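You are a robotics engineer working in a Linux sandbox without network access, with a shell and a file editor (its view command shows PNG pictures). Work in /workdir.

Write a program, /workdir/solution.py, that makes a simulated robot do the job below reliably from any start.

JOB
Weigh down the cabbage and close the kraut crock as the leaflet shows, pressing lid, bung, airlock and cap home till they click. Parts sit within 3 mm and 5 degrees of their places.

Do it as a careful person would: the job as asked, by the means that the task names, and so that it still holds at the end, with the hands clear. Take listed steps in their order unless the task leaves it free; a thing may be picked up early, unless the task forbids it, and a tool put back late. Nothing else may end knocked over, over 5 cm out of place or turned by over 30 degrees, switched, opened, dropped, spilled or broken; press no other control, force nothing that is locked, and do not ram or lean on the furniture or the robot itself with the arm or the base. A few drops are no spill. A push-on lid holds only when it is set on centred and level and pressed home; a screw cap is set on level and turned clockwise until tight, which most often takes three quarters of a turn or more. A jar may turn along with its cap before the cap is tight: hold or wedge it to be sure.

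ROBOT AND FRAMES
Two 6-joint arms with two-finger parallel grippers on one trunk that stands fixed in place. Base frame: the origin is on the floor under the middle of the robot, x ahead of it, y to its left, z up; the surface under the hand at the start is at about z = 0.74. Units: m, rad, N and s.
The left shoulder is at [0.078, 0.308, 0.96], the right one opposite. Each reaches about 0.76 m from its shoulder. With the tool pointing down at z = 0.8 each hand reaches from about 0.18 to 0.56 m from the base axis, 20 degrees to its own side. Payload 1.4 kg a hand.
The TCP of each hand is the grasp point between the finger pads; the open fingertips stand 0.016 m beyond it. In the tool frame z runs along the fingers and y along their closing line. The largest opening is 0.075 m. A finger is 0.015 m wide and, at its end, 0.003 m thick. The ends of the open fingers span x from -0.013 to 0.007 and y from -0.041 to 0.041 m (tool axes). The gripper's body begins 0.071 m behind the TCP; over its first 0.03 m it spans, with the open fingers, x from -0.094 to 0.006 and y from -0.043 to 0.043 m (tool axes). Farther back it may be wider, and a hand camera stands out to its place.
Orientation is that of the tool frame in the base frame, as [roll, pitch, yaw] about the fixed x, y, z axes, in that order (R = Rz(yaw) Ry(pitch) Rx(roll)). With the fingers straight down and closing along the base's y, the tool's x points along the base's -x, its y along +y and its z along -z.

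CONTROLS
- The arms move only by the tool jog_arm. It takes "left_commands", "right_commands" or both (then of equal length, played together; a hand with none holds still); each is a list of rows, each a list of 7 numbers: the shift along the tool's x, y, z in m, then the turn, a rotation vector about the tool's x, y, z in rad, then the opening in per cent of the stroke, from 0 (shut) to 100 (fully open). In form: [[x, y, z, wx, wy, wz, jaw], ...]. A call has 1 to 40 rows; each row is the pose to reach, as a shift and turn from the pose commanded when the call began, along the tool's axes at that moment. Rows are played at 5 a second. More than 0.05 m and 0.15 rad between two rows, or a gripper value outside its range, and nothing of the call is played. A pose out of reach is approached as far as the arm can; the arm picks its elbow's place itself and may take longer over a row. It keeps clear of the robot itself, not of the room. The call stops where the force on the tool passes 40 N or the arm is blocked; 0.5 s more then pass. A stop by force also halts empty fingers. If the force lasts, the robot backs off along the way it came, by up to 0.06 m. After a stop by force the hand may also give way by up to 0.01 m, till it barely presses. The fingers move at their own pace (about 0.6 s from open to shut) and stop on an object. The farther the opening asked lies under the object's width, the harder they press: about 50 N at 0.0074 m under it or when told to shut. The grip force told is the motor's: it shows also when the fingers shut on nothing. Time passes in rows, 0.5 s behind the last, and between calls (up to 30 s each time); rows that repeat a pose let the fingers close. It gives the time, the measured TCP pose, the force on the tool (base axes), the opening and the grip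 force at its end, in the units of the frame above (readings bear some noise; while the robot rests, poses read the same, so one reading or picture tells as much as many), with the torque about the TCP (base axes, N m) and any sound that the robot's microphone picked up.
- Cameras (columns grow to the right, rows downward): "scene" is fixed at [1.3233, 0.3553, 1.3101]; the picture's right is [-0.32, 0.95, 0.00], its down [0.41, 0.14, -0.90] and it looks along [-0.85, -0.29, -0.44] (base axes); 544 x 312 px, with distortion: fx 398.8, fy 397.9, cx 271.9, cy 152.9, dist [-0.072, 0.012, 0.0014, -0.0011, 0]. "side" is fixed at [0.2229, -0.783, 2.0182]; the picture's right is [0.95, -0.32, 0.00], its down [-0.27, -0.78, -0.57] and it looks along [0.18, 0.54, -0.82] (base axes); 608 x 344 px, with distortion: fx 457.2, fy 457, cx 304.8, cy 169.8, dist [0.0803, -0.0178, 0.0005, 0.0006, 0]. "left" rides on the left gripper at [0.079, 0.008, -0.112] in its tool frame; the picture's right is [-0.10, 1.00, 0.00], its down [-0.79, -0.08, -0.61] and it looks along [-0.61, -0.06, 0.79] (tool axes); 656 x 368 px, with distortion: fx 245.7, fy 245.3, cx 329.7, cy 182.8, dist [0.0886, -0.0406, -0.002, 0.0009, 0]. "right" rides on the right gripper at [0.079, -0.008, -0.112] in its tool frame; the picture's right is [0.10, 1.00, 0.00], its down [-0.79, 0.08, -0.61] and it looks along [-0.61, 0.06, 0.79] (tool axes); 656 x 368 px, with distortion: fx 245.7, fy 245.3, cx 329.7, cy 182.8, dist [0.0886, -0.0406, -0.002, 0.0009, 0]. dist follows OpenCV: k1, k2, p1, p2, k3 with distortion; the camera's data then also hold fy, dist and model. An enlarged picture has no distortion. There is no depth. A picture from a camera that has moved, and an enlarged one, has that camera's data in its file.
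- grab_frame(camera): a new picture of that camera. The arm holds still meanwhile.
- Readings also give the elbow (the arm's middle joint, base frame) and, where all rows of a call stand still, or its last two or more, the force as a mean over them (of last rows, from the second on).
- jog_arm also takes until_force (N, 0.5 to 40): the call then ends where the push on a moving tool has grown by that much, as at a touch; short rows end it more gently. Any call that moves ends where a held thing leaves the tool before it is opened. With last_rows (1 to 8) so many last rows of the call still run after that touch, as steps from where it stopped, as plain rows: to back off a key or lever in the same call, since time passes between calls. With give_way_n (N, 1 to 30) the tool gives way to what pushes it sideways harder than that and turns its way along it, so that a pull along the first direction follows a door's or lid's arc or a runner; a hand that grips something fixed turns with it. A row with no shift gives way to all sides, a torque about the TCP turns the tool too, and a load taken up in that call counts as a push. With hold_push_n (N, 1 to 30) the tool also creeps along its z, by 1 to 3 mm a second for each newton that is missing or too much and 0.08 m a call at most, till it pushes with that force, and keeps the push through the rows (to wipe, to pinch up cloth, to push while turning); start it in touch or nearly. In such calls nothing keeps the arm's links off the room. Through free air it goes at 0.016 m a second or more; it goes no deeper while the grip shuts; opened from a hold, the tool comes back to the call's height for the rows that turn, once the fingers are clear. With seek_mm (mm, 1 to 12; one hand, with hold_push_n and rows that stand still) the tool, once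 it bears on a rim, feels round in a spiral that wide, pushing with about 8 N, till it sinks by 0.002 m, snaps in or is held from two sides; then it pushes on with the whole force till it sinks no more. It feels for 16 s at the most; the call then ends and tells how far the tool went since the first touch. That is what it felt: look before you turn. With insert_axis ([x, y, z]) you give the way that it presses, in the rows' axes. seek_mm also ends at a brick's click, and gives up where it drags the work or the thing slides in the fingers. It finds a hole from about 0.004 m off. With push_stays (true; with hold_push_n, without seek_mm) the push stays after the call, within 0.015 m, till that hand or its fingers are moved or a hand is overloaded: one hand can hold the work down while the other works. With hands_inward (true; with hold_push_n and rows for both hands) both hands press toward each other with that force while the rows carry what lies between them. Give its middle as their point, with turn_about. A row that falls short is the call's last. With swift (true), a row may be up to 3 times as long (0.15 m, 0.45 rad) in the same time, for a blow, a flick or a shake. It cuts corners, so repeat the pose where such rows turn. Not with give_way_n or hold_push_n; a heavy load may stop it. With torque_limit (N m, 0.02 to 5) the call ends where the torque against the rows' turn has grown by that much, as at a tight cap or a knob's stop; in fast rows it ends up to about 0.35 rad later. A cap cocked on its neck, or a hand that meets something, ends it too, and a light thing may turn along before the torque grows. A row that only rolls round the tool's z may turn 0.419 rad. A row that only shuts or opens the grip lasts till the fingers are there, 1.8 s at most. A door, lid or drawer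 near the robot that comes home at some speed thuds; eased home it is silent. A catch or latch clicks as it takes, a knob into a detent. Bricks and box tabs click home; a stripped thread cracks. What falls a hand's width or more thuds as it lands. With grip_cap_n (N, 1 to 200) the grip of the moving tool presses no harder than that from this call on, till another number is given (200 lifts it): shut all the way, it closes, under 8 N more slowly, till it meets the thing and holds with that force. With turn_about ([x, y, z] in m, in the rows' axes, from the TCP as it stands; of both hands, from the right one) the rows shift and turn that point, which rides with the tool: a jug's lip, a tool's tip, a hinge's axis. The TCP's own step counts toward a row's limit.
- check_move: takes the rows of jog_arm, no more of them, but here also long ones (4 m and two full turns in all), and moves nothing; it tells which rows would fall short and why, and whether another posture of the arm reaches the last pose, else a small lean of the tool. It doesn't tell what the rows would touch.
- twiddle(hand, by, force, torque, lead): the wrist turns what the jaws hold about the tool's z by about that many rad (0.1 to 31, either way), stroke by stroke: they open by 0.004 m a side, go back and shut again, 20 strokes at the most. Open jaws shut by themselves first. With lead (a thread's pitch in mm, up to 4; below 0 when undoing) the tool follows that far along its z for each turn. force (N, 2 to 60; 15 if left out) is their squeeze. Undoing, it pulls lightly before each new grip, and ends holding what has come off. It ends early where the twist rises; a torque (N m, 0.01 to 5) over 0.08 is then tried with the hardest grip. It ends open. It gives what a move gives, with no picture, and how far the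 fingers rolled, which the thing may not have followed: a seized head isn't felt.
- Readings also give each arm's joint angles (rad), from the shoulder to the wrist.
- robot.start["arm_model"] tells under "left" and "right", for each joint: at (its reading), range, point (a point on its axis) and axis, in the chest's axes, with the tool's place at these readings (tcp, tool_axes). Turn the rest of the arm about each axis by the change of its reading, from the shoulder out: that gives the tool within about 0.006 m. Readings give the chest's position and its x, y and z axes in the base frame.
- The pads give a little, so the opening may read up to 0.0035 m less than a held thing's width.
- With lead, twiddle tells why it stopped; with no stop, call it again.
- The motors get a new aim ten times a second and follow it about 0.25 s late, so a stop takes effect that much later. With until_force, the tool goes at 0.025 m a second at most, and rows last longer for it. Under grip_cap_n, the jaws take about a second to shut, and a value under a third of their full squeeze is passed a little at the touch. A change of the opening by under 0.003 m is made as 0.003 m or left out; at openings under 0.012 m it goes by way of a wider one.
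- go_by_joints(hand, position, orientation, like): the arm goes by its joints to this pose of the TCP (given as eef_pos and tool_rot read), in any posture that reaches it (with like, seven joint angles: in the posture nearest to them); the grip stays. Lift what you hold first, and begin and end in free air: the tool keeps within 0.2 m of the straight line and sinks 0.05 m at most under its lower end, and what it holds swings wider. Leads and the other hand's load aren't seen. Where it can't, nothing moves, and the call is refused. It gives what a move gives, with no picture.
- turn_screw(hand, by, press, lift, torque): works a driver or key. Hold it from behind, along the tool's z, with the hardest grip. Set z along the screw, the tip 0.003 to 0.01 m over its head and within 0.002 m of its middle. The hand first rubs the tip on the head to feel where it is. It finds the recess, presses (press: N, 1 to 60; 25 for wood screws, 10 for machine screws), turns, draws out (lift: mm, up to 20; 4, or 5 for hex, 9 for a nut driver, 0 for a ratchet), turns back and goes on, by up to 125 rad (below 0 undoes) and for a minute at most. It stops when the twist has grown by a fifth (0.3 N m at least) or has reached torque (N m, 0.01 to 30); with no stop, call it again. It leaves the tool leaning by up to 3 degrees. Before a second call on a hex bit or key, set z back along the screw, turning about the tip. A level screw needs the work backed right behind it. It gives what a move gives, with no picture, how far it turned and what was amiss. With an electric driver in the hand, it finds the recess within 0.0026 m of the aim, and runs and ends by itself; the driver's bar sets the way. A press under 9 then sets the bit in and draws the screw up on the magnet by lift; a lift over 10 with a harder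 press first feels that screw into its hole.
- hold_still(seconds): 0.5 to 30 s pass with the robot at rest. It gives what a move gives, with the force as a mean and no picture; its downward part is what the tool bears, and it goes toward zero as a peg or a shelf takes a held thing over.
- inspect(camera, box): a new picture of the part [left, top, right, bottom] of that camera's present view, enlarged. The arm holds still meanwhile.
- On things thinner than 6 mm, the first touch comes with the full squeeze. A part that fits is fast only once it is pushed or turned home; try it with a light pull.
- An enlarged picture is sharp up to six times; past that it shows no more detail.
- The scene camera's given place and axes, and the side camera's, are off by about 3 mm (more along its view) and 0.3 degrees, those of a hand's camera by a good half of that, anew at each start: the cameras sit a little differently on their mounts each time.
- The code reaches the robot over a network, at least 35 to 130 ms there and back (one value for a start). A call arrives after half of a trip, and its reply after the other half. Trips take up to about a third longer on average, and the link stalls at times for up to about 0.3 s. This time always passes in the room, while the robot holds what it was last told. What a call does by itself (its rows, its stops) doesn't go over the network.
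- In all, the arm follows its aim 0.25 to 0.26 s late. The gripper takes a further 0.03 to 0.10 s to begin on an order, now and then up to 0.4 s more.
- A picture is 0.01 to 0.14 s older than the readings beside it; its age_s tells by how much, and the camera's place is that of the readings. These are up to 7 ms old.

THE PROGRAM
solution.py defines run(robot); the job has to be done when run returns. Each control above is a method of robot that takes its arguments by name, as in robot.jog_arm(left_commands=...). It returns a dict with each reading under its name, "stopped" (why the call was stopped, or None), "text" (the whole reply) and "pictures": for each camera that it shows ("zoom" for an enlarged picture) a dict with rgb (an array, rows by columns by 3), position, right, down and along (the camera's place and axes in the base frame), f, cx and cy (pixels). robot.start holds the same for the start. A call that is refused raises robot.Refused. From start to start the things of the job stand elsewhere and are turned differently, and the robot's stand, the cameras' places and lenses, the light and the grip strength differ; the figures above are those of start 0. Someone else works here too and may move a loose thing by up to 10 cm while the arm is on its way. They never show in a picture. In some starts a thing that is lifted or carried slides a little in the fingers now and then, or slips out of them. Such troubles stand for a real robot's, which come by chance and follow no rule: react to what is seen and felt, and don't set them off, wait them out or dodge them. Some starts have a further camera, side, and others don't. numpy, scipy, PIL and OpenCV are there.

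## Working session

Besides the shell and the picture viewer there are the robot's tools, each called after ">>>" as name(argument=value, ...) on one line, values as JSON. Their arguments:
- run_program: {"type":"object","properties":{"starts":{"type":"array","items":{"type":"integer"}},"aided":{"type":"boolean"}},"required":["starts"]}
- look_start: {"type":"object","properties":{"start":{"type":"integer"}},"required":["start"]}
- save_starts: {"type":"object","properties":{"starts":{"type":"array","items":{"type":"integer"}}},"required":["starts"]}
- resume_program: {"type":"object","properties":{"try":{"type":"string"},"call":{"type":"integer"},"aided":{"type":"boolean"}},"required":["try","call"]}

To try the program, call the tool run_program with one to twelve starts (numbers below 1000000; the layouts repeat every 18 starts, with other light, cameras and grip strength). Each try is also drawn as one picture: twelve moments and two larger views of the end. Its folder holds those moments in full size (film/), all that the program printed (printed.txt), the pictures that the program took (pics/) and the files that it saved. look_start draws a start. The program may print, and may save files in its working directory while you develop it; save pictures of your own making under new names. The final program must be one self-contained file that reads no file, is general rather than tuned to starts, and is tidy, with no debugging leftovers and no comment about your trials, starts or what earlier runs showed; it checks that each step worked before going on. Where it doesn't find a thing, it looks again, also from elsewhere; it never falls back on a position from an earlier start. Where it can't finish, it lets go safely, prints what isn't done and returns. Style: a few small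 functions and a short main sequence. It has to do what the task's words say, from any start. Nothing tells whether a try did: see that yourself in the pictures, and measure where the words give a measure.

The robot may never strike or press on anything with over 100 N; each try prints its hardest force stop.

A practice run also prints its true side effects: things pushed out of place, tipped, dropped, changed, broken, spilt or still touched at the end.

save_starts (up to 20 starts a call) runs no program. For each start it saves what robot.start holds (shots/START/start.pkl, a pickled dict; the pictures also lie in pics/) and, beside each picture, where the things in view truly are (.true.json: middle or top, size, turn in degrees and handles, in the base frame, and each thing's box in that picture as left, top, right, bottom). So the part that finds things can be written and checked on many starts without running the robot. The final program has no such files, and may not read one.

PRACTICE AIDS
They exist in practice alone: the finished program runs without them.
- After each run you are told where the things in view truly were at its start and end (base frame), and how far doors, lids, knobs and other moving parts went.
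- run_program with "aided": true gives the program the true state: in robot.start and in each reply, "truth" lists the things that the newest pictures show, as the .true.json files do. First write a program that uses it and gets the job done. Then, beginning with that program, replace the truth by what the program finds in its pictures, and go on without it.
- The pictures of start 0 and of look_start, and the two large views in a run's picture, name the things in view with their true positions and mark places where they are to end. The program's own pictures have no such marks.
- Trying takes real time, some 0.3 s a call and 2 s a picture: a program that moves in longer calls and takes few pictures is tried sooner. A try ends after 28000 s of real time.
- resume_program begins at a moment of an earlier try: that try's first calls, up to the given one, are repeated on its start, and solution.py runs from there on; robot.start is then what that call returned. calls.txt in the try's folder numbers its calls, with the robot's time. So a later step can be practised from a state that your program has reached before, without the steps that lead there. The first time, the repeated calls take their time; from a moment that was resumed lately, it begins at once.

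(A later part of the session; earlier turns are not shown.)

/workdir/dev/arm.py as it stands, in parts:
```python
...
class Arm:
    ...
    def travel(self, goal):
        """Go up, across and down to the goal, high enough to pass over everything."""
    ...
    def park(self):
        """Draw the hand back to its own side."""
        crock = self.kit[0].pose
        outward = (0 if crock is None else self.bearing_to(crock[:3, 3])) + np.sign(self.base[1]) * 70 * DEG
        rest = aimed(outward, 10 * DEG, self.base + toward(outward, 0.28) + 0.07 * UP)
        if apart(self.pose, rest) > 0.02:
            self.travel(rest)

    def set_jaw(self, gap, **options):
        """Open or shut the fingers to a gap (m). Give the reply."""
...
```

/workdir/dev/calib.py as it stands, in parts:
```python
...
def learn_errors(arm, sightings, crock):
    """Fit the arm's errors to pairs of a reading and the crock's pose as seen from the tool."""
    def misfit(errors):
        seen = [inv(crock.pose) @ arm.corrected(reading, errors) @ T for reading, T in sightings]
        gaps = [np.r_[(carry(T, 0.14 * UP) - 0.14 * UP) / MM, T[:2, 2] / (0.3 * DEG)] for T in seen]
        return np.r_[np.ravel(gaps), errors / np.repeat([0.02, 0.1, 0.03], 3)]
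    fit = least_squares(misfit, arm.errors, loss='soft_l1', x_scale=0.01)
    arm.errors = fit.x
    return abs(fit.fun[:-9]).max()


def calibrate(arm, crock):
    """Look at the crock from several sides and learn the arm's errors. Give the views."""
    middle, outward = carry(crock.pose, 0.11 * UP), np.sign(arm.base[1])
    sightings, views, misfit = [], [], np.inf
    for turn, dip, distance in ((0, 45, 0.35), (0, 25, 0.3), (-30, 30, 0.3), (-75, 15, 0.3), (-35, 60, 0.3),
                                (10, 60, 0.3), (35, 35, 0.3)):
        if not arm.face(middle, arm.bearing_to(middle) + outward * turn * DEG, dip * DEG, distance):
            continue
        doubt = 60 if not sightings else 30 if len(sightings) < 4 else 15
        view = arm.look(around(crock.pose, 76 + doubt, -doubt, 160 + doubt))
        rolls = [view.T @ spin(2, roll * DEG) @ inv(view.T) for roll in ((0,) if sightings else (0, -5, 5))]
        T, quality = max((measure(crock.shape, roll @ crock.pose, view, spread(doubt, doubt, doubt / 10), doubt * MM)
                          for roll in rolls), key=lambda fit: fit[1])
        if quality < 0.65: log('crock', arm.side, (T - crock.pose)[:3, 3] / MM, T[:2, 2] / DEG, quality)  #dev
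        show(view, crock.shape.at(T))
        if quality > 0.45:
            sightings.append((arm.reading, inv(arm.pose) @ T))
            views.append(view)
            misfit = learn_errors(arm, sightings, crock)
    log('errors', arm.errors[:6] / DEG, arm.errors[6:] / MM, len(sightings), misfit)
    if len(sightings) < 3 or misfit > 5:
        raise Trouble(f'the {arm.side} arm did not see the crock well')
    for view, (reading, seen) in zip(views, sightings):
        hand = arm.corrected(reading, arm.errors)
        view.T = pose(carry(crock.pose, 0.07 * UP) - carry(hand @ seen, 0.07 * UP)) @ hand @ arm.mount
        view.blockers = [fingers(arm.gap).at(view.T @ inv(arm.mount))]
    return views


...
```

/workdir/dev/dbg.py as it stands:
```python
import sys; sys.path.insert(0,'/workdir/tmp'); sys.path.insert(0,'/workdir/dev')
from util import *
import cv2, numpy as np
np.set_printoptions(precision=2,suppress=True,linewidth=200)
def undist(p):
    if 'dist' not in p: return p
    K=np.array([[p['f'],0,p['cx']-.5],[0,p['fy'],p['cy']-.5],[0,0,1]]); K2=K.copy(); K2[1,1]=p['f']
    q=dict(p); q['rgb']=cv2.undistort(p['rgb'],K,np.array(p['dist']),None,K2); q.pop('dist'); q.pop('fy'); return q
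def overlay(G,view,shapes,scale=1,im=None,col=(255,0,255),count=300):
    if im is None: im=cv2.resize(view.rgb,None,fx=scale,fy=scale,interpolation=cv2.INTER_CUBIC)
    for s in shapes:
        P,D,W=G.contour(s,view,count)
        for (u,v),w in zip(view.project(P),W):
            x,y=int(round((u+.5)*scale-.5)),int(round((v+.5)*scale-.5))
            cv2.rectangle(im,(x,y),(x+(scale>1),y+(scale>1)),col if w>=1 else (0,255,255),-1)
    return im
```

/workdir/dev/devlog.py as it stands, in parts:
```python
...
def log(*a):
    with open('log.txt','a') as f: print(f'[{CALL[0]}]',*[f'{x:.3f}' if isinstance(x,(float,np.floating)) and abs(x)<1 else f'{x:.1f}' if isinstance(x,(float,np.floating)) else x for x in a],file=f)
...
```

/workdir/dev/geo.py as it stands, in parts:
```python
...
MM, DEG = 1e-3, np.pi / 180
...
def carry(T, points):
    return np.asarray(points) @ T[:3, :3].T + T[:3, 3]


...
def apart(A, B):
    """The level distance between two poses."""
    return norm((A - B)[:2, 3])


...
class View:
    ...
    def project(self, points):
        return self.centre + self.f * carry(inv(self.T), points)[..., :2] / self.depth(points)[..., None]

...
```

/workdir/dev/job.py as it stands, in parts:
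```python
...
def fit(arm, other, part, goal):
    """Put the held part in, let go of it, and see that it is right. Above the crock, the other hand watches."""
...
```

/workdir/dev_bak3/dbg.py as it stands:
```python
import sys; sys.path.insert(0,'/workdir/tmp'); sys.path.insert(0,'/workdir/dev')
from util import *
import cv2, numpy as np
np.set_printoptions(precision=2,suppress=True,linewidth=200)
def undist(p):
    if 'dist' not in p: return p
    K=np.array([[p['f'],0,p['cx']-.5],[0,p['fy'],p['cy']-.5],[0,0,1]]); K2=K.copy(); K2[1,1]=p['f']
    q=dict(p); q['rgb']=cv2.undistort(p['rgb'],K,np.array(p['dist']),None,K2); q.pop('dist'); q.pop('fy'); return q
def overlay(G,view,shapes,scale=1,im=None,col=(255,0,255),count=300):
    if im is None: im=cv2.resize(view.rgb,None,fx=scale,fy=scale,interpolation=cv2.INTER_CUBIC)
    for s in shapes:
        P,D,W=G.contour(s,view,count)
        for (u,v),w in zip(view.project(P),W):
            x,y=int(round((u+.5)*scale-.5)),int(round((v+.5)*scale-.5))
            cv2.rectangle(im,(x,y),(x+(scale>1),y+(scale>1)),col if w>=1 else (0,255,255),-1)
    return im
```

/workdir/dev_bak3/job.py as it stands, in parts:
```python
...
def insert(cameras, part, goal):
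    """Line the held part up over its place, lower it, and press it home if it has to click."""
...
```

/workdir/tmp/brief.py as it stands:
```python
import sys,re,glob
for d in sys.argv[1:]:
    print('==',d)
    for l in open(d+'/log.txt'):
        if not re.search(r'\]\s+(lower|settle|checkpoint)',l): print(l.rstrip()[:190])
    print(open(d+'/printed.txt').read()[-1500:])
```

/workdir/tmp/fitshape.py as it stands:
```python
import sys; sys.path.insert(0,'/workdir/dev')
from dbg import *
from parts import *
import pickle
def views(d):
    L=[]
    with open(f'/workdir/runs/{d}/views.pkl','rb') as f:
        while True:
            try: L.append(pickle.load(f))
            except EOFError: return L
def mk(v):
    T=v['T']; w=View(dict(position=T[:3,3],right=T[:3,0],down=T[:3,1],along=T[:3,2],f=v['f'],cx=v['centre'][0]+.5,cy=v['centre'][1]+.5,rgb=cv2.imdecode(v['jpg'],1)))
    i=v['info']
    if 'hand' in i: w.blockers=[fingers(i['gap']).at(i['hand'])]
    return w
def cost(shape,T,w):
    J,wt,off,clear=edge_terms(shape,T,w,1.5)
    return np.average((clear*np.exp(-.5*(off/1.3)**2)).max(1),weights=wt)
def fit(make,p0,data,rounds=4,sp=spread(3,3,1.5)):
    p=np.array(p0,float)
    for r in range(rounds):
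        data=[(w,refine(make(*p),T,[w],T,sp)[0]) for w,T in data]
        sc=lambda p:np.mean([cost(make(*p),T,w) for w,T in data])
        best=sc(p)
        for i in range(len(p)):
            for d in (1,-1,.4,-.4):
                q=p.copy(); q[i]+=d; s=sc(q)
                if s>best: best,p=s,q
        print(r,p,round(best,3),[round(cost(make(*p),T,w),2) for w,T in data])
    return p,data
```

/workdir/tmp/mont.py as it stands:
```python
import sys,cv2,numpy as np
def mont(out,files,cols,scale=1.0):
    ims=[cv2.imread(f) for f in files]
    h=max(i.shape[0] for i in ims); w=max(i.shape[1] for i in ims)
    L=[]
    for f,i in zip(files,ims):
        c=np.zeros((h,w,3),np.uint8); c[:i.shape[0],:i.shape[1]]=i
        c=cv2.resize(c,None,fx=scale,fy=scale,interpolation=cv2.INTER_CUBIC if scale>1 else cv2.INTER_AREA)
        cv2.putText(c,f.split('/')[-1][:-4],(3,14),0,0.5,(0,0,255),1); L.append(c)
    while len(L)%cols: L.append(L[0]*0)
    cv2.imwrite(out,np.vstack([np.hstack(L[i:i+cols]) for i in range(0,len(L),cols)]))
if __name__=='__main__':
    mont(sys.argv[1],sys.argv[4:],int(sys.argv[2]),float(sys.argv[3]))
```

```bash
cd /workdir && python3 - <<'EOF'
import sys; sys.path.insert(0,'/workdir/tmp')
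from fitshape import *
V=[v for v in views('025_start41') if v['call'] in (188,)]
print([(v['call'],v['n']) for v in V])
w=mk(V[-1]); T=V[-1]['info']['crock']
# top view rectified at the stones' top level
ppm=5; g=np.arange(-70*ppm,70*ppm)/ppm*MM
X=carry(T,np.dstack([*np.meshgrid(g,-g),np.full((len(g),len(g)),0.127)]))
uv=w.project(X).astype(np.float32); im=cv2.remap(w.rgb,uv,None,cv2.INTER_CUBIC)
for y in(-61,-2,2,61): cv2.line(im,(0,(70-y)*ppm),(120,(70-y)*ppm),(255,0,255),1); cv2.line(im,(580,(70-y)*ppm),(700,(70-y)*ppm),(255,0,255),1)
cv2.circle(im,(350,350),61*ppm,(0,255,255),1)
cv2.imwrite('tmp/m.png',np.hstack([im,np.pad(w.rgb,((0,700-368),(0,0),(0,0)))])[...,::-1])
EOF
```

```text
[(188, 80), (188, 81)]Traceback (most recent call last):
  File "<stdin>", line 12, in <module>
    return _nx.concatenate(arrs, 1, dtype=dtype, casting=casting)
           ~~~~~~~~~~~~~~~^^^^^^^^^^^^^^^^^^^^^^^^^^^^^^^^^^^^^^^
ValueError: all the input array dimensions except for the concatenation axis must match exactly, but along dimension 0, the array at index 0 has size 700 and the array at index 1 has size 705
```

View /workdir/tmp/m.png

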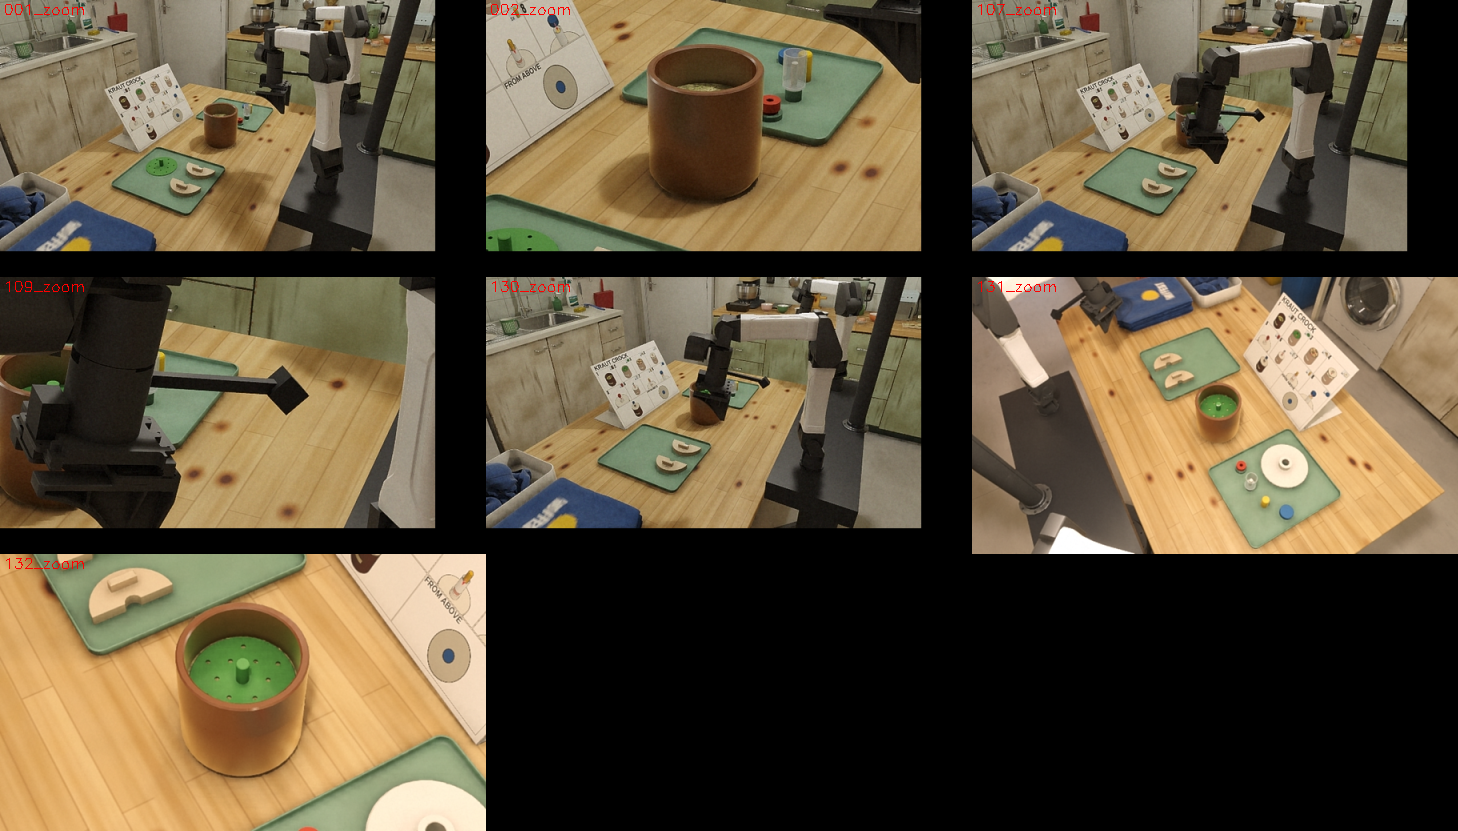

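```bash
cd /workdir && rm tmp/m.png; python3 - <<'EOF'
import sys; sys.path.insert(0,'/workdir/tmp')
from fitshape import *
V=[v for v in views('025_start41') if v['call'] in (188,)]
w=mk(V[-1]); T=V[-1]['info']['crock']
ppm=5; g=np.arange(-70*ppm,70*ppm)/ppm*MM
X=carry(T,np.dstack([*np.meshgrid(g,-g),np.full((len(g),len(g)),0.127)]))
uv=w.project(X).astype(np.float32); im=cv2.remap(w.rgb,uv,None,cv2.INTER_CUBIC)
for y in(-61,-2,2,61): cv2.line(im,(0,(70-y)*ppm),(120,(70-y)*ppm),(255,0,255),1); cv2.line(im,(580,(70-y)*ppm),(700,(70-y)*ppm),(255,0,255),1)
cv2.circle(im,(350,350),61*ppm,(0,255,255),1)
cv2.imwrite('tmp/m.png',im[...,::-1])
EOF
```

```text
(no output)
```

View /workdir/tmp/m.png

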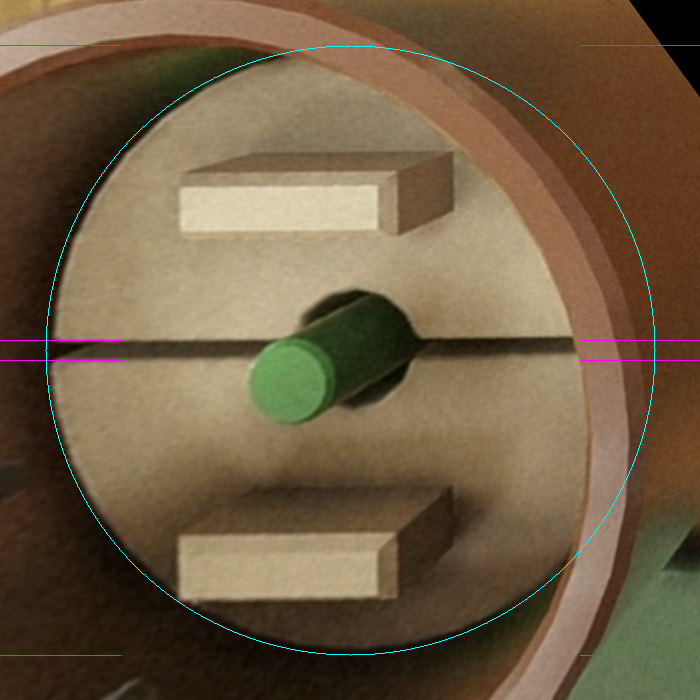

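```bash
cd /workdir && grep -h "errors\|\] crock [lr]" runs/025*/log.txt | cut -c1-140; python3 tmp/mont.py tmp/m.png 4 0.5 runs/025_start42/v0[01]*.jpg runs/025_start56/v01[3]*.jpg runs/025_start56/v028*.jpg runs/025_start45/v30[02]*.jpg runs/025_start44/v199*.jpg
```

```text
[19] errors [-0.1  0.5 -0.3 -1.  -0.2 -0.2] [  4.5 -12.6   0.9] 7 3.3
[34] errors [-0.3  0.2  0.2  0.9 -0.3 -3.3] [ 13.  -14.9   0.3] 7 1.2
[19] errors [-0.1  0.1  0.2 -5.  -0.2 -4.9] [-18.3   4.7   1.2] 7 5.2
[37] errors [-0.2  0.4  0.2 -5.4 -0.1 -4.9] [-20.2   5.    3.3] 7 6.4
[19] errors [-0.1  0.7 -0.   2.8 -1.1  1.8] [  2.5 -10.9   0.7] 7 0.949
[34] errors [-0.1  0.1 -0.1  2.1  1.   0.2] [ 0.1 -6.5 -2.6] 7 1.8
[19] errors [ 0.   0.3  0.   1.1 -0.4 -0.2] [4.9 1.4 0.2] 7 0.782
[34] errors [ 0.1  0.1  0.3 -1.   0.5 -5.5] [-0.9  3.4  0.5] 7 1.9
[19] errors [ 0.1 -0.4  0.5  3.4  0.7 -3.7] [22.2 -5.  -3.4] 7 1.4
[34] errors [-0.3  0.7 -0.1  4.2 -0.1 -7.4] [21.7 -8.3 -2.5] 7 2.5
[19] errors [ 0.1  0.1  0.6  1.  -0.   0.4] [5.6 7.1 0.9] 7 1.3
[34] errors [ 0.2  0.6 -0.6 -1.6  0.8 -2. ] [-10.5   7.5   1.1] 7 1.2
```

View /workdir/tmp/m.png

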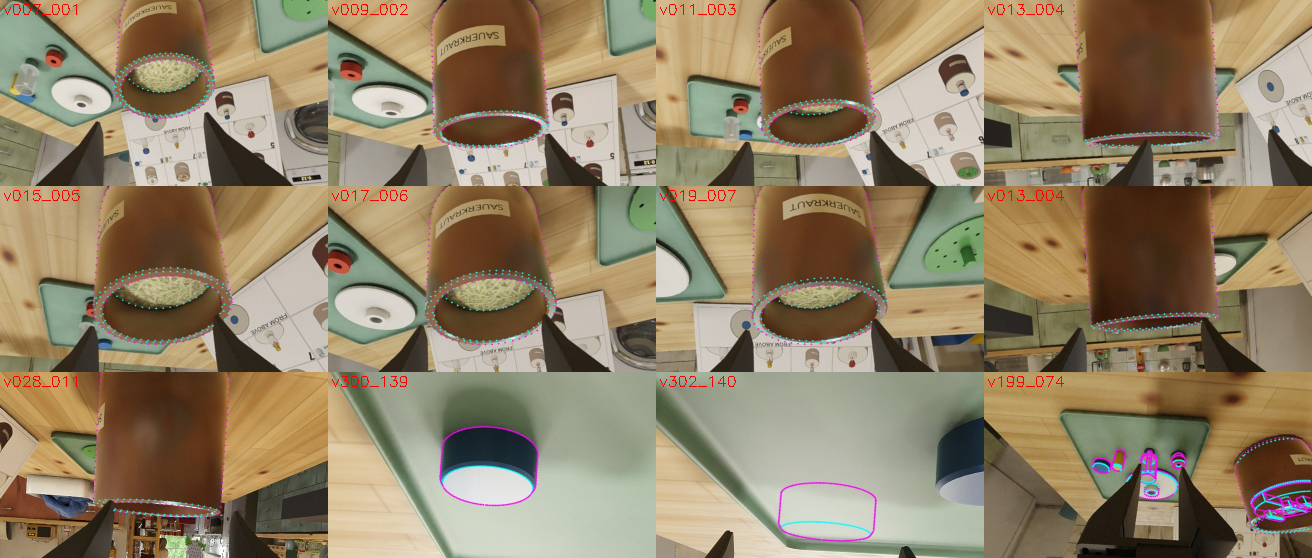

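```bash
cd /workdir && python3 - <<'EOF'
def sub(path, old, new, count=1):
    s=open(path).read(); assert s.count(old)>=1, (path, old); open(path,'w').write(s.replace(old,new,count))
C='dev/calib.py'
sub(C,'''    """Fit the arm's errors to pairs of a reading and the crock's pose as seen from the tool."""''','''    """Fit the arm's errors to pairs of a reading and the crock's pose as seen from the tool. Give the usual misfit."""''')
sub(C,"    return abs(fit.fun[:-9]).max()\n","    log(' misfits', abs(fit.fun[:-9]).reshape(-1, 5).max(1)) if len(sightings) == 7 else 0  #dev\n    return np.median(abs(fit.fun[:-9]).reshape(-1, 5).max(1))\n")
sub(C,"misfit > 5:","misfit > 4:")
sub('dev/arm.py','''        if apart(self.pose, rest) > 0.02:
            self.travel(rest)
''','''        if apart(self.pose, rest) > 0.02:
            self.travel(rest)
        self.jaw = 100
''')
EOF
python3 build.py dev
```

```text
1147 lines
```

>>> run_program(starts=[46,47,48,49,51,52,53,54,60,61,68])

```text
start 46: the program ran to its end; ended at 533 s after 358 calls; force stops 0; side effects: none; picture: runs/026_start46/film.png
truly, at the start (base frame, m): kraut crock middle [0.531, 0.061, 0.82], turned 57.0 degrees; brine plate middle [0.675, 0.315, 0.762], turned -90.0 degrees; stone weight middle [0.52, 0.401, 0.761], turned 0.0 degrees; stone weight middle [0.52, 0.291, 0.761], turned 0.0 degrees; airlock bell middle [0.547, -0.288, 0.767], turned -162.0 degrees; crock lid middle [0.651, -0.218, 0.762], turned -86.0 degrees; bung middle [0.517, -0.161, 0.758], turned -86.0 degrees; airlock cup middle [0.511, -0.232, 0.783], turned -86.0 degrees; dust cap middle [0.574, -0.353, 0.752], turned -86.0 degrees; crock weights tray middle [0.605, 0.355, 0.747], turned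 -90.0 degrees
truly, at the end (base frame, m): kraut crock middle [0.531, 0.061, 0.82], turned 57.0 degrees; brine plate middle [0.531, 0.063, 0.863], turned -118.0 degrees; stone weight middle [0.556, 0.045, 0.866], turned -122.0 degrees; stone weight middle [0.505, 0.078, 0.866], turned 57.0 degrees; airlock bell middle [0.531, 0.061, 0.968], turned -124.0 degrees; crock lid middle [0.531, 0.061, 0.909], turned -29.0 degrees; bung middle [0.532, 0.061, 0.927], turned -66.0 degrees; airlock cup middle [0.532, 0.061, 0.958], turned -59.0 degrees; dust cap middle [0.532, 0.061, 0.994], turned -43.0 degrees
The crock is weighed down and closed.

start 47: the program ran to its end; ended at 612 s after 436 calls; force stops 0; side effects: none; picture: runs/026_start47/film.png
truly, at the start (base frame, m): kraut crock middle [0.588, 0.078, 0.82], turned -38.0 degrees; brine plate middle [0.675, 0.315, 0.762], turned -90.0 degrees; stone weight middle [0.52, 0.401, 0.761], turned 0.0 degrees; stone weight middle [0.52, 0.291, 0.761], turned 0.0 degrees; airlock bell middle [0.54, -0.3, 0.767], turned -90.0 degrees; crock lid middle [0.67, -0.225, 0.762], turned -90.0 degrees; bung middle [0.54, -0.16, 0.758], turned -90.0 degrees; airlock cup middle [0.53, -0.23, 0.783], turned -90.0 degrees; dust cap middle [0.585, -0.355, 0.752], turned -90.0 degrees; crock weights tray middle [0.605, 0.355, 0.747], turned -90.0 degrees
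truly, at the end (base frame, m): kraut crock middle [0.588, 0.078, 0.82], turned -38.0 degrees; brine plate middle [0.589, 0.079, 0.863], turned -114.0 degrees; stone weight middle [0.57, 0.055, 0.866], turned 142.0 degrees; stone weight middle [0.607, 0.104, 0.866], turned -38.0 degrees; airlock bell middle [0.592, 0.079, 0.968], turned -28.0 degrees; crock lid middle [0.588, 0.078, 0.909], turned -10.0 degrees; bung middle [0.589, 0.078, 0.928], turned -68.0 degrees; airlock cup middle [0.589, 0.078, 0.959], turned -64.0 degrees; dust cap middle [0.59, 0.078, 0.994], turned -23.0 degrees
The crock is weighed down and closed.

start 48: the program ran to its end; ended at 498 s after 335 calls; force stops 0; side effects: none; picture: runs/026_start48/film.png
truly, at the start (base frame, m): kraut crock middle [0.523, -0.034, 0.82], turned -112.0 degrees; brine plate middle [0.675, 0.265, 0.762], turned -90.0 degrees; stone weight middle [0.52, 0.351, 0.761], turned 0.0 degrees; stone weight middle [0.52, 0.241, 0.761], turned 0.0 degrees; airlock bell middle [0.54, -0.35, 0.767], turned -90.0 degrees; crock lid middle [0.67, -0.275, 0.762], turned -90.0 degrees; bung middle [0.54, -0.21, 0.758], turned -90.0 degrees; airlock cup middle [0.53, -0.28, 0.783], turned -90.0 degrees; dust cap middle [0.585, -0.405, 0.752], turned -90.0 degrees; crock weights tray middle [0.605, 0.305, 0.747], turned -90.0 degrees
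truly, at the end (base frame, m): kraut crock middle [0.523, -0.033, 0.82], turned -112.0 degrees; brine plate middle [0.524, -0.034, 0.863], turned -123.0 degrees; stone weight middle [0.551, -0.045, 0.866], turned -112.0 degrees; stone weight middle [0.495, -0.023, 0.866], turned 68.0 degrees; airlock bell middle [0.522, -0.033, 0.968], turned -51.0 degrees; crock lid middle [0.523, -0.033, 0.909], turned -43.0 degrees; bung middle [0.523, -0.033, 0.927], turned -74.0 degrees; airlock cup middle [0.523, -0.034, 0.958], turned -62.0 degrees; dust cap middle [0.523, -0.034, 0.994], turned -49.0 degrees
The crock is weighed down and closed.

start 49: the program ran to its end; ended at 600 s after 400 calls; force stops 0; side effects: none; picture: runs/026_start49/film.png
truly, at the start (base frame, m): kraut crock middle [0.554, 0.035, 0.82], turned -164.0 degrees; brine plate middle [0.675, 0.265, 0.762], turned -90.0 degrees; stone weight middle [0.52, 0.351, 0.761], turned 0.0 degrees; stone weight middle [0.52, 0.241, 0.761], turned 0.0 degrees; airlock bell middle [0.54, -0.35, 0.767], turned -90.0 degrees; crock lid middle [0.668, -0.25, 0.762], turned 104.0 degrees; bung middle [0.54, -0.21, 0.758], turned -90.0 degrees; airlock cup middle [0.53, -0.28, 0.783], turned -90.0 degrees; dust cap middle [0.585, -0.405, 0.752], turned -90.0 degrees; crock weights tray middle [0.605, 0.305, 0.747], turned -90.0 degrees
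truly, at the end (base frame, m): kraut crock middle [0.554, 0.035, 0.82], turned -164.0 degrees; brine plate middle [0.554, 0.035, 0.863], turned -122.0 degrees; stone weight middle [0.546, 0.064, 0.866], turned 16.0 degrees; stone weight middle [0.562, 0.006, 0.866], turned -164.0 degrees; airlock bell middle [0.554, 0.036, 0.968], turned -48.0 degrees; crock lid middle [0.554, 0.035, 0.909], turned 154.0 degrees; bung middle [0.554, 0.035, 0.927], turned -68.0 degrees; airlock cup middle [0.554, 0.035, 0.958], turned -58.0 degrees; dust cap middle [0.554, 0.035, 0.994], turned -44.0 degrees
Looking again, as the plate is not where it should be.
The crock is weighed down and closed.

start 51: the program ran to its end; ended at 550 s after 387 calls; force stops 0; side effects: none; picture: runs/026_start51/film.png
truly, at the start (base frame, m): kraut crock middle [0.561, 0.084, 0.82], turned 57.0 degrees; brine plate middle [0.675, 0.315, 0.762], turned -90.0 degrees; stone weight middle [0.52, 0.401, 0.761], turned 0.0 degrees; stone weight middle [0.52, 0.291, 0.761], turned 0.0 degrees; airlock bell middle [0.535, -0.324, 0.767], turned -123.0 degrees; crock lid middle [0.67, -0.225, 0.762], turned -90.0 degrees; bung middle [0.54, -0.16, 0.758], turned -90.0 degrees; airlock cup middle [0.53, -0.23, 0.783], turned -90.0 degrees; dust cap middle [0.585, -0.355, 0.752], turned -90.0 degrees
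truly, at the end (base frame, m): kraut crock middle [0.561, 0.084, 0.82], turned 57.0 degrees; brine plate middle [0.561, 0.084, 0.863], turned -112.0 degrees; stone weight middle [0.586, 0.068, 0.866], turned -120.0 degrees; stone weight middle [0.534, 0.099, 0.866], turned 60.0 degrees; airlock bell middle [0.561, 0.085, 0.968], turned -79.0 degrees; crock lid middle [0.561, 0.084, 0.909], turned -29.0 degrees; bung middle [0.561, 0.084, 0.927], turned -67.0 degrees; airlock cup middle [0.561, 0.083, 0.958], turned -59.0 degrees; dust cap middle [0.561, 0.083, 0.994], turned -19.0 degrees
The crock is weighed down and closed.

start 52: the program ran to its end; ended at 508 s after 342 calls; force stops 0; side effects: none; picture: runs/026_start52/film.png
truly, at the start (base frame, m): kraut crock middle [0.56, 0.047, 0.82], turned -103.0 degrees; brine plate middle [0.675, 0.265, 0.762], turned -90.0 degrees; stone weight middle [0.52, 0.351, 0.761], turned 0.0 degrees; stone weight middle [0.52, 0.241, 0.761], turned 0.0 degrees; airlock bell middle [0.535, -0.34, 0.767], turned -87.0 degrees; crock lid middle [0.662, -0.24, 0.762], turned 103.0 degrees; bung middle [0.529, -0.201, 0.758], turned -87.0 degrees; airlock cup middle [0.522, -0.271, 0.783], turned -87.0 degrees; dust cap middle [0.583, -0.393, 0.752], turned -87.0 degrees; crock weights tray middle [0.605, 0.305, 0.747], turned -90.0 degrees
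truly, at the end (base frame, m): kraut crock middle [0.56, 0.047, 0.82], turned -103.0 degrees; brine plate middle [0.56, 0.047, 0.863], turned -113.0 degrees; stone weight middle [0.591, 0.04, 0.866], turned -103.0 degrees; stone weight middle [0.531, 0.053, 0.866], turned 76.0 degrees; airlock bell middle [0.56, 0.048, 0.968], turned -46.0 degrees; crock lid middle [0.56, 0.047, 0.909], turned 142.0 degrees; bung middle [0.56, 0.047, 0.927], turned -69.0 degrees; airlock cup middle [0.56, 0.047, 0.958], turned -55.0 degrees; dust cap middle [0.56, 0.047, 0.994], turned -43.0 degrees
The crock is weighed down and closed.

start 53: the program ran to its end; ended at 544 s after 386 calls; force stops 0; side effects: none; picture: runs/026_start53/film.png
truly, at the start (base frame, m): kraut crock middle [0.554, -0.057, 0.82], turned 103.0 degrees; brine plate middle [0.629, 0.173, 0.762], turned -89.0 degrees; stone weight middle [0.474, 0.257, 0.761], turned 1.0 degrees; stone weight middle [0.475, 0.147, 0.761], turned 1.0 degrees; airlock bell middle [0.536, -0.387, 0.767], turned 144.0 degrees; crock lid middle [0.639, -0.311, 0.762], turned -88.0 degrees; bung middle [0.506, -0.251, 0.758], turned -88.0 degrees; airlock cup middle [0.499, -0.321, 0.783], turned -88.0 degrees; dust cap middle [0.559, -0.444, 0.752], turned -88.0 degrees; crock weights tray middle [0.559, 0.212, 0.747], turned -89.0 degrees
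truly, at the end (base frame, m): kraut crock middle [0.554, -0.057, 0.82], turned 103.0 degrees; brine plate middle [0.552, -0.057, 0.863], turned -114.0 degrees; stone weight middle [0.583, -0.049, 0.866], turned -76.0 degrees; stone weight middle [0.525, -0.065, 0.866], turned 104.0 degrees; airlock bell middle [0.555, -0.056, 0.968], turned -178.0 degrees; crock lid middle [0.554, -0.057, 0.909], turned -40.0 degrees; bung middle [0.554, -0.057, 0.927], turned -69.0 degrees; airlock cup middle [0.554, -0.056, 0.958], turned -57.0 degrees; dust cap middle [0.555, -0.056, 0.994], turned -45.0 degrees; folded blue t-shirt middle [0.599, 0.676, 0.789], turned 90.0 degrees; airlock parts tray middle [0.575, -0.343, 0.751], turned -88.0 degrees
The crock is weighed down and closed.

start 54: the program ran to its end; ended at 493 s after 329 calls; force stops 0; side effects: none; picture: runs/026_start54/film.png
truly, at the start (base frame, m): kraut crock middle [0.554, 0.012, 0.82], turned -135.0 degrees; brine plate middle [0.625, 0.265, 0.762], turned -90.0 degrees; stone weight middle [0.47, 0.351, 0.761], turned 0.0 degrees; stone weight middle [0.47, 0.241, 0.761], turned 0.0 degrees; airlock bell middle [0.491, -0.308, 0.767], turned -176.0 degrees; crock lid middle [0.598, -0.253, 0.762], turned -86.0 degrees; bung middle [0.464, -0.197, 0.758], turned -86.0 degrees; airlock cup middle [0.459, -0.267, 0.783], turned -86.0 degrees; dust cap middle [0.521, -0.388, 0.752], turned -86.0 degrees; crock weights tray middle [0.555, 0.305, 0.747], turned -90.0 degrees
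truly, at the end (base frame, m): kraut crock middle [0.554, 0.012, 0.82], turned -135.0 degrees; brine plate middle [0.554, 0.013, 0.863], turned -118.0 degrees; stone weight middle [0.576, -0.009, 0.866], turned -134.0 degrees; stone weight middle [0.533, 0.034, 0.866], turned 45.0 degrees; airlock bell middle [0.555, 0.013, 0.968], turned -142.0 degrees; crock lid middle [0.554, 0.012, 0.909], turned -40.0 degrees; bung middle [0.554, 0.012, 0.927], turned -70.0 degrees; airlock cup middle [0.555, 0.012, 0.958], turned -58.0 degrees; dust cap middle [0.555, 0.012, 0.994], turned -42.0 degrees; airlock parts tray middle [0.535, -0.287, 0.751], turned -86.0 degrees; crock weights tray middle [0.555, 0.305, 0.747], turned -90.0 degrees; folded blue t-shirt middle [0.549, 0.726, 0.789], turned 90.0 degrees; folded blue t-shirt middle [0.533, 0.725, 0.769], turned 91.0 degrees
The crock is weighed down and closed.

start 60: the program ran to its end; ended at 505 s after 365 calls; force stops 0; side effects: none; picture: runs/026_start60/film.png
truly, at the start (base frame, m): kraut crock middle [0.555, 0.009, 0.82], turned -99.0 degrees; brine plate middle [0.625, 0.265, 0.762], turned -90.0 degrees; stone weight middle [0.47, 0.351, 0.761], turned 0.0 degrees; stone weight middle [0.47, 0.241, 0.761], turned 0.0 degrees; airlock bell middle [0.49, -0.35, 0.767], turned -90.0 degrees; crock lid middle [0.62, -0.275, 0.762], turned -90.0 degrees; bung middle [0.49, -0.21, 0.758], turned -90.0 degrees; airlock cup middle [0.48, -0.28, 0.783], turned -90.0 degrees; dust cap middle [0.535, -0.405, 0.752], turned -90.0 degrees; crock weights tray middle [0.555, 0.305, 0.747], turned -90.0 degrees
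truly, at the end (base frame, m): kraut crock middle [0.555, 0.009, 0.82], turned -99.0 degrees; brine plate middle [0.555, 0.008, 0.863], turned -115.0 degrees; stone weight middle [0.585, 0.003, 0.866], turned -100.0 degrees; stone weight middle [0.523, 0.015, 0.866], turned 80.0 degrees; airlock bell middle [0.555, 0.01, 0.968], turned -46.0 degrees; crock lid middle [0.555, 0.009, 0.909], turned -40.0 degrees; bung middle [0.555, 0.009, 0.927], turned -73.0 degrees; airlock cup middle [0.555, 0.009, 0.958], turned -60.0 degrees; dust cap middle [0.555, 0.009, 0.994], turned -46.0 degrees; airlock parts tray middle [0.555, -0.305, 0.751], turned -90.0 degrees; crock weights tray middle [0.555, 0.305, 0.747], turned -90.0 degrees; folded blue t-shirt middle [0.549, 0.726, 0.789], turned 90.0 degrees
The crock is weighed down and closed.

start 61: the program ran to its end; ended at 1101 s after 527 calls; force stops 2, the hardest at 40 N; side effects: none; picture: runs/026_start61/film.png
truly, at the start (base frame, m): kraut crock middle [0.336, 0.447, 0.82], turned 0.0 degrees; brine plate middle [0.219, 0.665, 0.762], turned -45.0 degrees; stone weight middle [0.049, 0.616, 0.761], turned 45.0 degrees; stone weight middle [0.127, 0.538, 0.761], turned 45.0 degrees; airlock bell middle [0.559, 0.134, 0.767], turned -45.0 degrees; crock lid middle [0.598, 0.279, 0.762], turned -45.0 degrees; bung middle [0.46, 0.233, 0.758], turned -45.0 degrees; airlock cup middle [0.502, 0.177, 0.783], turned -45.0 degrees; dust cap middle [0.629, 0.127, 0.752], turned -45.0 degrees; crock weights tray middle [0.141, 0.643, 0.747], turned -45.0 degrees; kraut crock leaflet middle [0.584, 0.616, 0.873], turned -40.0 degrees; airlock parts tray middle [0.573, 0.212, 0.751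], turned -45.0 degrees
truly, at the end (base frame, m): kraut crock middle [0.336, 0.447, 0.82], turned 0.0 degrees; brine plate middle [0.336, 0.448, 0.863], turned -84.0 degrees; stone weight middle [0.335, 0.418, 0.866], turned 178.0 degrees; stone weight middle [0.335, 0.479, 0.866], turned 0.0 degrees; airlock bell middle [0.559, 0.134, 0.767], turned -45.0 degrees; crock lid middle [0.598, 0.279, 0.762], turned -49.0 degrees; bung middle [0.461, 0.233, 0.758], turned -45.0 degrees; airlock cup middle [0.503, 0.177, 0.783], turned -45.0 degrees; dust cap middle [0.63, 0.127, 0.752], turned -45.0 degrees; crock weights tray middle [0.141, 0.643, 0.747], turned -45.0 degrees
Looking again, as the crock is not where it was.
Looking again, as the crock is not where it was.
Looking again, as the crock is not where it was.
Looking again, as the crock is not where it was.
Looking again, as the crock is not where it was.
Looking again, as the crock is not where it was.
Looking again, as the crock is not where it was.
Looking again, as the crock is not where it was.
Stopped, as the lid would not go to its place. Not fitted: lid, bung, cup, bell, cap

start 68: the program ran to its end; ended at 528 s after 356 calls; force stops 0; side effects: none; picture: runs/026_start68/film.png
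truly, at the start (base frame, m): kraut crock middle [0.608, 0.06, 0.82], turned 44.0 degrees; brine plate middle [0.675, 0.315, 0.762], turned -90.0 degrees; stone weight middle [0.52, 0.401, 0.761], turned 0.0 degrees; stone weight middle [0.52, 0.291, 0.761], turned 0.0 degrees; airlock bell middle [0.54, -0.3, 0.767], turned -90.0 degrees; crock lid middle [0.67, -0.225, 0.762], turned -90.0 degrees; bung middle [0.54, -0.16, 0.758], turned -90.0 degrees; airlock cup middle [0.53, -0.23, 0.783], turned -90.0 degrees; dust cap middle [0.585, -0.355, 0.752], turned -90.0 degrees; crock weights tray middle [0.605, 0.355, 0.747], turned -90.0 degrees
truly, at the end (base frame, m): kraut crock middle [0.608, 0.06, 0.82], turned 44.0 degrees; brine plate middle [0.608, 0.06, 0.863], turned -116.0 degrees; stone weight middle [0.629, 0.04, 0.866], turned -134.0 degrees; stone weight middle [0.585, 0.082, 0.866], turned 46.0 degrees; airlock bell middle [0.608, 0.06, 0.968], turned -55.0 degrees; crock lid middle [0.608, 0.06, 0.909], turned -13.0 degrees; bung middle [0.608, 0.06, 0.927], turned -68.0 degrees; airlock cup middle [0.608, 0.06, 0.958], turned -65.0 degrees; dust cap middle [0.608, 0.06, 0.994], turned -28.0 degrees
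The crock is weighed down and closed.
```

```bash
cd /workdir; python3 tmp/brief.py runs/026_start61 | sed -n '1,12p;/plan lid/,$p' | sed -n 1,42p | cut -c1-170; grep -n -B12 -A3 "force" runs/026_start61/replies.txt | grep -i "^.*\[[0-9]*\] \|stopped" | grep -B1 -i stopped | cut -c1-220
```

```text
== runs/026_start61
[2] spot [330.5 446.5 738.7] 0.768 0.684 0.016
[3] fingers left [-2.1 -1.1  2.2] 0.508
[4] fingers right [ 1.4 -0.8 -1.4] 0.482
[19]  misfits [0.5 2.6 2.4 3.  1.6 0.9 1.5]
[19] errors [-0.1 -0.3  0.5  1.4 -1.6  1. ] [ 2.9 -6.3 -1.4] 7 1.6
[30] errors [-0.2  1.6 -0.3  0.5 -0.7  4.6] [  1.6 -11.1   2.1] 5 1.5
[31] label 361 31.4
[40] survey [207.8 667.2 748.5] [139.9 518.7 743.9] [ 59.8 598.  744.8] [593.7 280.1 744.7] [457.  230.9 743.5] [501.  175.4 745. ] [559.5 131.5 743.6] [629.8 127.6 744.3
[40] plan plate left 0.000 0.016 3.8 [330.5 446.5 845. ]
[42] sight plate [ 1.3 -1.9  0.4] [ 0.5  0.  -0.2] 0.674 0.136
[44] sight plate [-1.  -0.1  1.2] [0.6 0.3 0.6] 0.718 0.120
[155] plan lid left 25.0 0.042 4.7 [329.9 447.2 891.4]
[157] sight lid [ 0.4 -0.2  1.1] [-0.3 -0.2 -0.5] 0.786 0.061
[159] sight lid [-0.   0.5  0.3] [-0.3 -0.2  0.8] 0.774 0.056
[162] grip lid 40.7 45.3 [ 1.3 -0.1 -1.2]
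[164] sight lid [ 0.3 -0.2  0.3] [-0.5 -0.2 -0.1] 0.782 0.036
[167]  socket left [0. 0. 0.] [ 0.  0. -0.] 0.000
[167] TROUBLE the crock is not where it was
[191] spot [328.  446.2 737.4] 0.694 0.764 0.115
[192] crock shift [-1.8 -1.  -0.4]
[201] survey [594.8 282.3 744.9] [458.  230.3 743.4] [500.7 174.8 745.2] [560.4 132.8 744. ] [630.7 128.8 744.5]
[201] plan lid left 25.0 0.042 4.7 [329.9 447.2 891.4]
[203] sight lid [-0.1 -3.2  1.4] [-0.3 -0.2  0.5] 0.785 0.060
[205] sight lid [ 0.1 -0.2 -0.2] [-0.3 -0.2  0.1] 0.762 0.054
[210] grip lid 40.3 46.2 [-0.1  0.1 -0.8]
[212] sight lid [-0.1 -0.   0.3] [-0.5 -0.2 -0.2] 0.778 0.040
[215]  socket left [0. 0. 0.] [ 0.  0. -0.] 0.000
[215] TROUBLE the crock is not where it was
[235] spot [328.4 446.2 737.3] 0.678 0.774 0.117
[236] crock shift [-1.5 -1.  -0.4]
[245] survey [595.1 282.3 745.1] [456.6 231.1 744. ] [500.8 175.6 745.3] [562.  131.9 743.2] [631.4 129.6 744.5]
[245] plan lid left 25.0 0.042 4.7 [329.9 447.2 891.4]
[247] sight lid [-0.4 -4.6  0.9] [-0.3 -0.2  0.4] 0.784 0.060
[249] sight lid [-0.1  0.  -0.2] [-0.3 -0.2  0.2] 0.755 0.057
[252] grip lid 40.3 45.6 [-0.2  0.1  0.7]
[254] sight lid [ 0.2 -0.3  0.4] [-0.5 -0.1 -0. ] 0.778 0.041
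[257]  socket left [0. 0. 0.] [ 0.  0. -0.] 0.000
[257] TROUBLE the crock is not where it was
[282] spot [328.2 446.2 737.1] 0.668 0.771 0.108
[283] crock shift [-1.7 -1.  -0.4]
[296] survey [596.2 279.4 744.5] [457.2 231.4 744. ] [500.3 175.3 744. ] [558.5 133.9 744.1] [630.4 127.7 744.3]
2754-[185] jog_arm {'left_commands': 2} 
2778:stopped in row 1 (left hand): the force on the tool passed its limit at 40 N (the readings are from after the stop); the commanded pose is now the measured one
--
7561-[466] jog_arm {'left_commands': 2} 
7585:stopped in row 2 (left hand): the force on the tool passed its limit at 40 N (the readings are from after the stop); the commanded pose is now the measured one
```

```bash
cd /workdir && sed -n '/plan bung/,/plan cap/p' runs/026_start47/log.txt | grep -v "settle\|checkpoint\|sight" | cut -c1-130; grep -h "label" runs/026*/log.txt | tr '\n' ' '
```

```text
[247] plan bung left 55.0 0.032 6.0 [591.4  72.1 915.1]
[255] grip bung 25.9 24.6 [0.9 0.8 0.1]
[260]  socket left [-0.4 -0.6 -1.1] [-0.1 -0.4  0. ] 0.806
[261]  socket right [ 1.7 -1.2 -0.7] [ 0.2 -0.2  0. ] 0.731
[261]  part [ 0.5 -0.9 -1.9] [ 0.  -0.1  0.1] 0.817
[261]  miss [-0.1  0.7  3.7] [-0.3  0.2  0.1]
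[264]  socket left [ 0.   0.2 -0.5] [-0.1 -0.3  0. ] 0.812
[265]  socket right [ 1.7 -1.4 -0.2] [ 0.2 -0.2  0. ] 0.753
[265]  part [-0.   0.1 -0. ] [ 0.  -0.1 -0. ] 0.798
[265]  miss [-0.2 -0.4 -0.3] [-0.   0.1 -0. ]
[266]  lower 14.7 [ 0.5 -0.2  1. ]
[267]  lower 10.7 [-0.   0.   0.5]
[268]  lower 6.7 [1.1 0.4 2.6]
[269]  lower 2.7 [ 0.9 -0.3  4.9]
[270]  seat [ 2.4 -1.4  4.8]
[271]  press 5 [-5.6, 2.5, 13.9] [-1.1  0.2 -6. ] [ 0.3  0.6 -0.1] 30.1  
[272]  press 8 [-5.2, 1.9, 16.6] [-2.5  0.8 -9.6] [ 0.5  1.2 -0. ] 30.1  
[273]  press 11 [-4.6, 2.1, 19.8] [ -2.9   2.5 -12.4] [0.5 1.2 0. ] 30.1 snap 
[274]  press 0 [-6.5, 2.5, 5.3] [-0.1  1.3 -5.6] [ 0.1  0.5 -0. ] 30.1  
[276] plan cup right 60.0 0.036 6.1 [591.   71.7 919.6]
[286] grip cup 35.0 24.7 [1.2 1.1 0.8]
[291]  socket right [ 2.8 -0.7  2. ] [ 0.5  1.2 -0. ] 0.558
[292]  socket left [ 0.3  0.4 -2. ] [ 0.7  1.4 -0. ] 0.642
[292]  part [-0.   0.7 -0.2] [-0.3 -0.   0.2] 0.508
[292]  miss [-2.9  3.1  0.6] [-0.2  0.4  0.2]
[295]  socket right [-0.  -0.6  0.1] [ 0.8  1.3 -0. ] 0.589
[296]  socket left [ 0.3  0.9 -2.3] [0.7 1.2 0. ] 0.638
[296]  part [-0.4 -0.2 -0. ] [-0.1 -0.1 -0.3] 0.533
[296]  miss [ 0.8  0.1 -0.2] [-0.1 -0.2 -0.4]
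[297]  lower 22.8 [-0.4 -0.8  0.1]
[298]  lower 18.8 [-0.1  0.4  2.3]
[299]  lower 14.8 [-0.3  0.6 -0.8]
[300]  lower 10.8 [ 0.1 -0.1  0.2]
[301]  lower 6.8 [-0.2  0.1 -0.7]
[302]  lower 2.8 [0.1 0.4 2.4]
[303]  seat [1.6 1.  3.8]
[304]  press 5 [0.6, 0.0, 8.3] [-0.3 -0.7 -6.3] [ 0.1  0.5 -0.1] 34.9  
[305]  press 8 [0.8, 1.3, 11.5] [-1.3 -0.7 -8.6] [-0.3  1.  -0. ] 34.9  
[306]  press 11 [-1.6, -0.7, 16.4] [ -2.7  -1.2 -12.3] [-0.4  1.3  0.1] 34.8 snap 
[307]  press 0 [-1.8, -0.9, -2.3] [-1.2  1.  -4.5] [ 0.1  0.7 -0. ] 34.7  
[309] plan bell right 25.0 0.023 10.4 [395.2  46.8 742.8]
[318] grip bell 22.2 24.0 [ 1.2 -0.4 -0.3]
[322]  lower 28.5 [-0.9 -0.9 -1.4]
[323]  lower 24.5 [-0.4  0.5  1.2]
[324]  lower 20.5 [0.3 0.7 2. ]
[325]  lower 16.5 [-1.1 -0.4 -0.9]
[326]  lower 12.5 [ 0.5 -0.7 -0.2]
[327]  lower 8.5 [-0.2  0.5  0.6]
[328]  lower 4.5 [-0.   0.  -0.1]
[331] plan bell left 55.0 0.023 5.7 [593.8  70.4 967.8]
[340] grip bell 21.8 25.5 [-0.4 -0.5  0.8]
[345]  socket left [ 3.   2.9 -1.9] [-0.5  0.6 -0. ] 0.561
[346]  socket right [-2.1 -2.9  0.7] [-0.6  1.1 -0. ] 0.549
[346]  part [ 2.4 -0.9 -0.7] [-0.6 -1.2  0.2] 0.805
[346]  miss [ 1.6 -1.5  3.5] [-0.3 -0.8  0.2]
[352]  socket left [ 1.7  1.1 -0.9] [-0.6  0.4 -0. ] 0.546
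[353]  socket right [-3.6 -3.5  1.3] [-0.7  1.1 -0. ] 0.537
[353]  part [ 1.4 -0.3 -0. ] [-0.3 -0.5 -0. ] 0.717
[353]  miss [-0.3 -0.9  0.6] [ 0.  -0.2 -0.2]
[354]  lower 33.6 [-0.9 -0.7 -1.1]
[355]  lower 29.6 [-0.7  0.  -0.8]
[356]  lower 25.6 [ 1.2 -0.7  0.6]
[357]  lower 21.6 [ 0.1  0.3 -0.2]
[358]  lower 17.6 [0.3 0.2 0.6]
[359]  lower 13.6 [-0.  -0.4 -0.6]
[360]  lower 9.6 [-0.5  0.8 -0.8]
[361]  lower 5.6 [-0.4  0.4  0.1]
[362]  lower 1.6 [-0.1  0.1 -1.3]
[363]  socket left [-4.6 -0.3  2. ] [-0.8  1.6  0. ] 0.563
[364]  socket right [ 0.3 -3.7 -0.7] [-0.9  1.3 -0. ] 0.553
[364]  part [-3.3  2.   1.4] [0.7 0.8 0.5] 0.680
[364]  miss [ 0.2  2.7 -2.2] [0.3 0.9 0.4]
[366]  socket left [-0.7 -2.1 -0. ] [-0.8  1.7  0. ] 0.548
[367]  socket right [ 1.1 -1.7 -0.6] [-0.9  1.3 -0. ] 0.559
[367]  part [0.3 0.1 0.2] [-0.3 -0.3  0.1] 0.704
[367]  miss [ 0.5  2.2 -0.1] [-0.1 -0.4  0.3]
[371]  socket left [ 0.4  1.  -0.5] [-0.8  1.8 -0. ] 0.540
[372]  socket right [ 0.7 -2.7 -0.1] [-0.9  1.3 -0. ] 0.559
[372]  part [0.4 0.4 0.1] [ 0.1 -0.   0.5] 0.701
[372]  miss [-0.1 -0.5  0.4] [0.1 0.  0.4]
[375]  socket left [-0.7 -0.5  0.1] [-0.8  1.7 -0. ] 0.589
[376]  socket right [ 1.  -2.3 -0.3] [-0.4  1.2 -0. ] 0.566
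[376]  part [ 2.2  1.  -2.4] [-1.   1.7 -1.3] 0.641
[376] placed bell [ 1.5  1.3 -0.1] [-1.6  1.2 -0.8]
[376] plan cap right 30.0 0.043 10.4 [394.4  48.3 741.5]
[35] label 417 31.3 [35] label 322 29.3 [35] label 247 24.0 [35] label 195 31.9 [35] label 419 3.5 [35] label 257 24.2 [35] label 104 22.3 [35] label 225 28.9 [39] label 260 26.2 [31] label 361 31.4 [35] label 406 -1.5 
```

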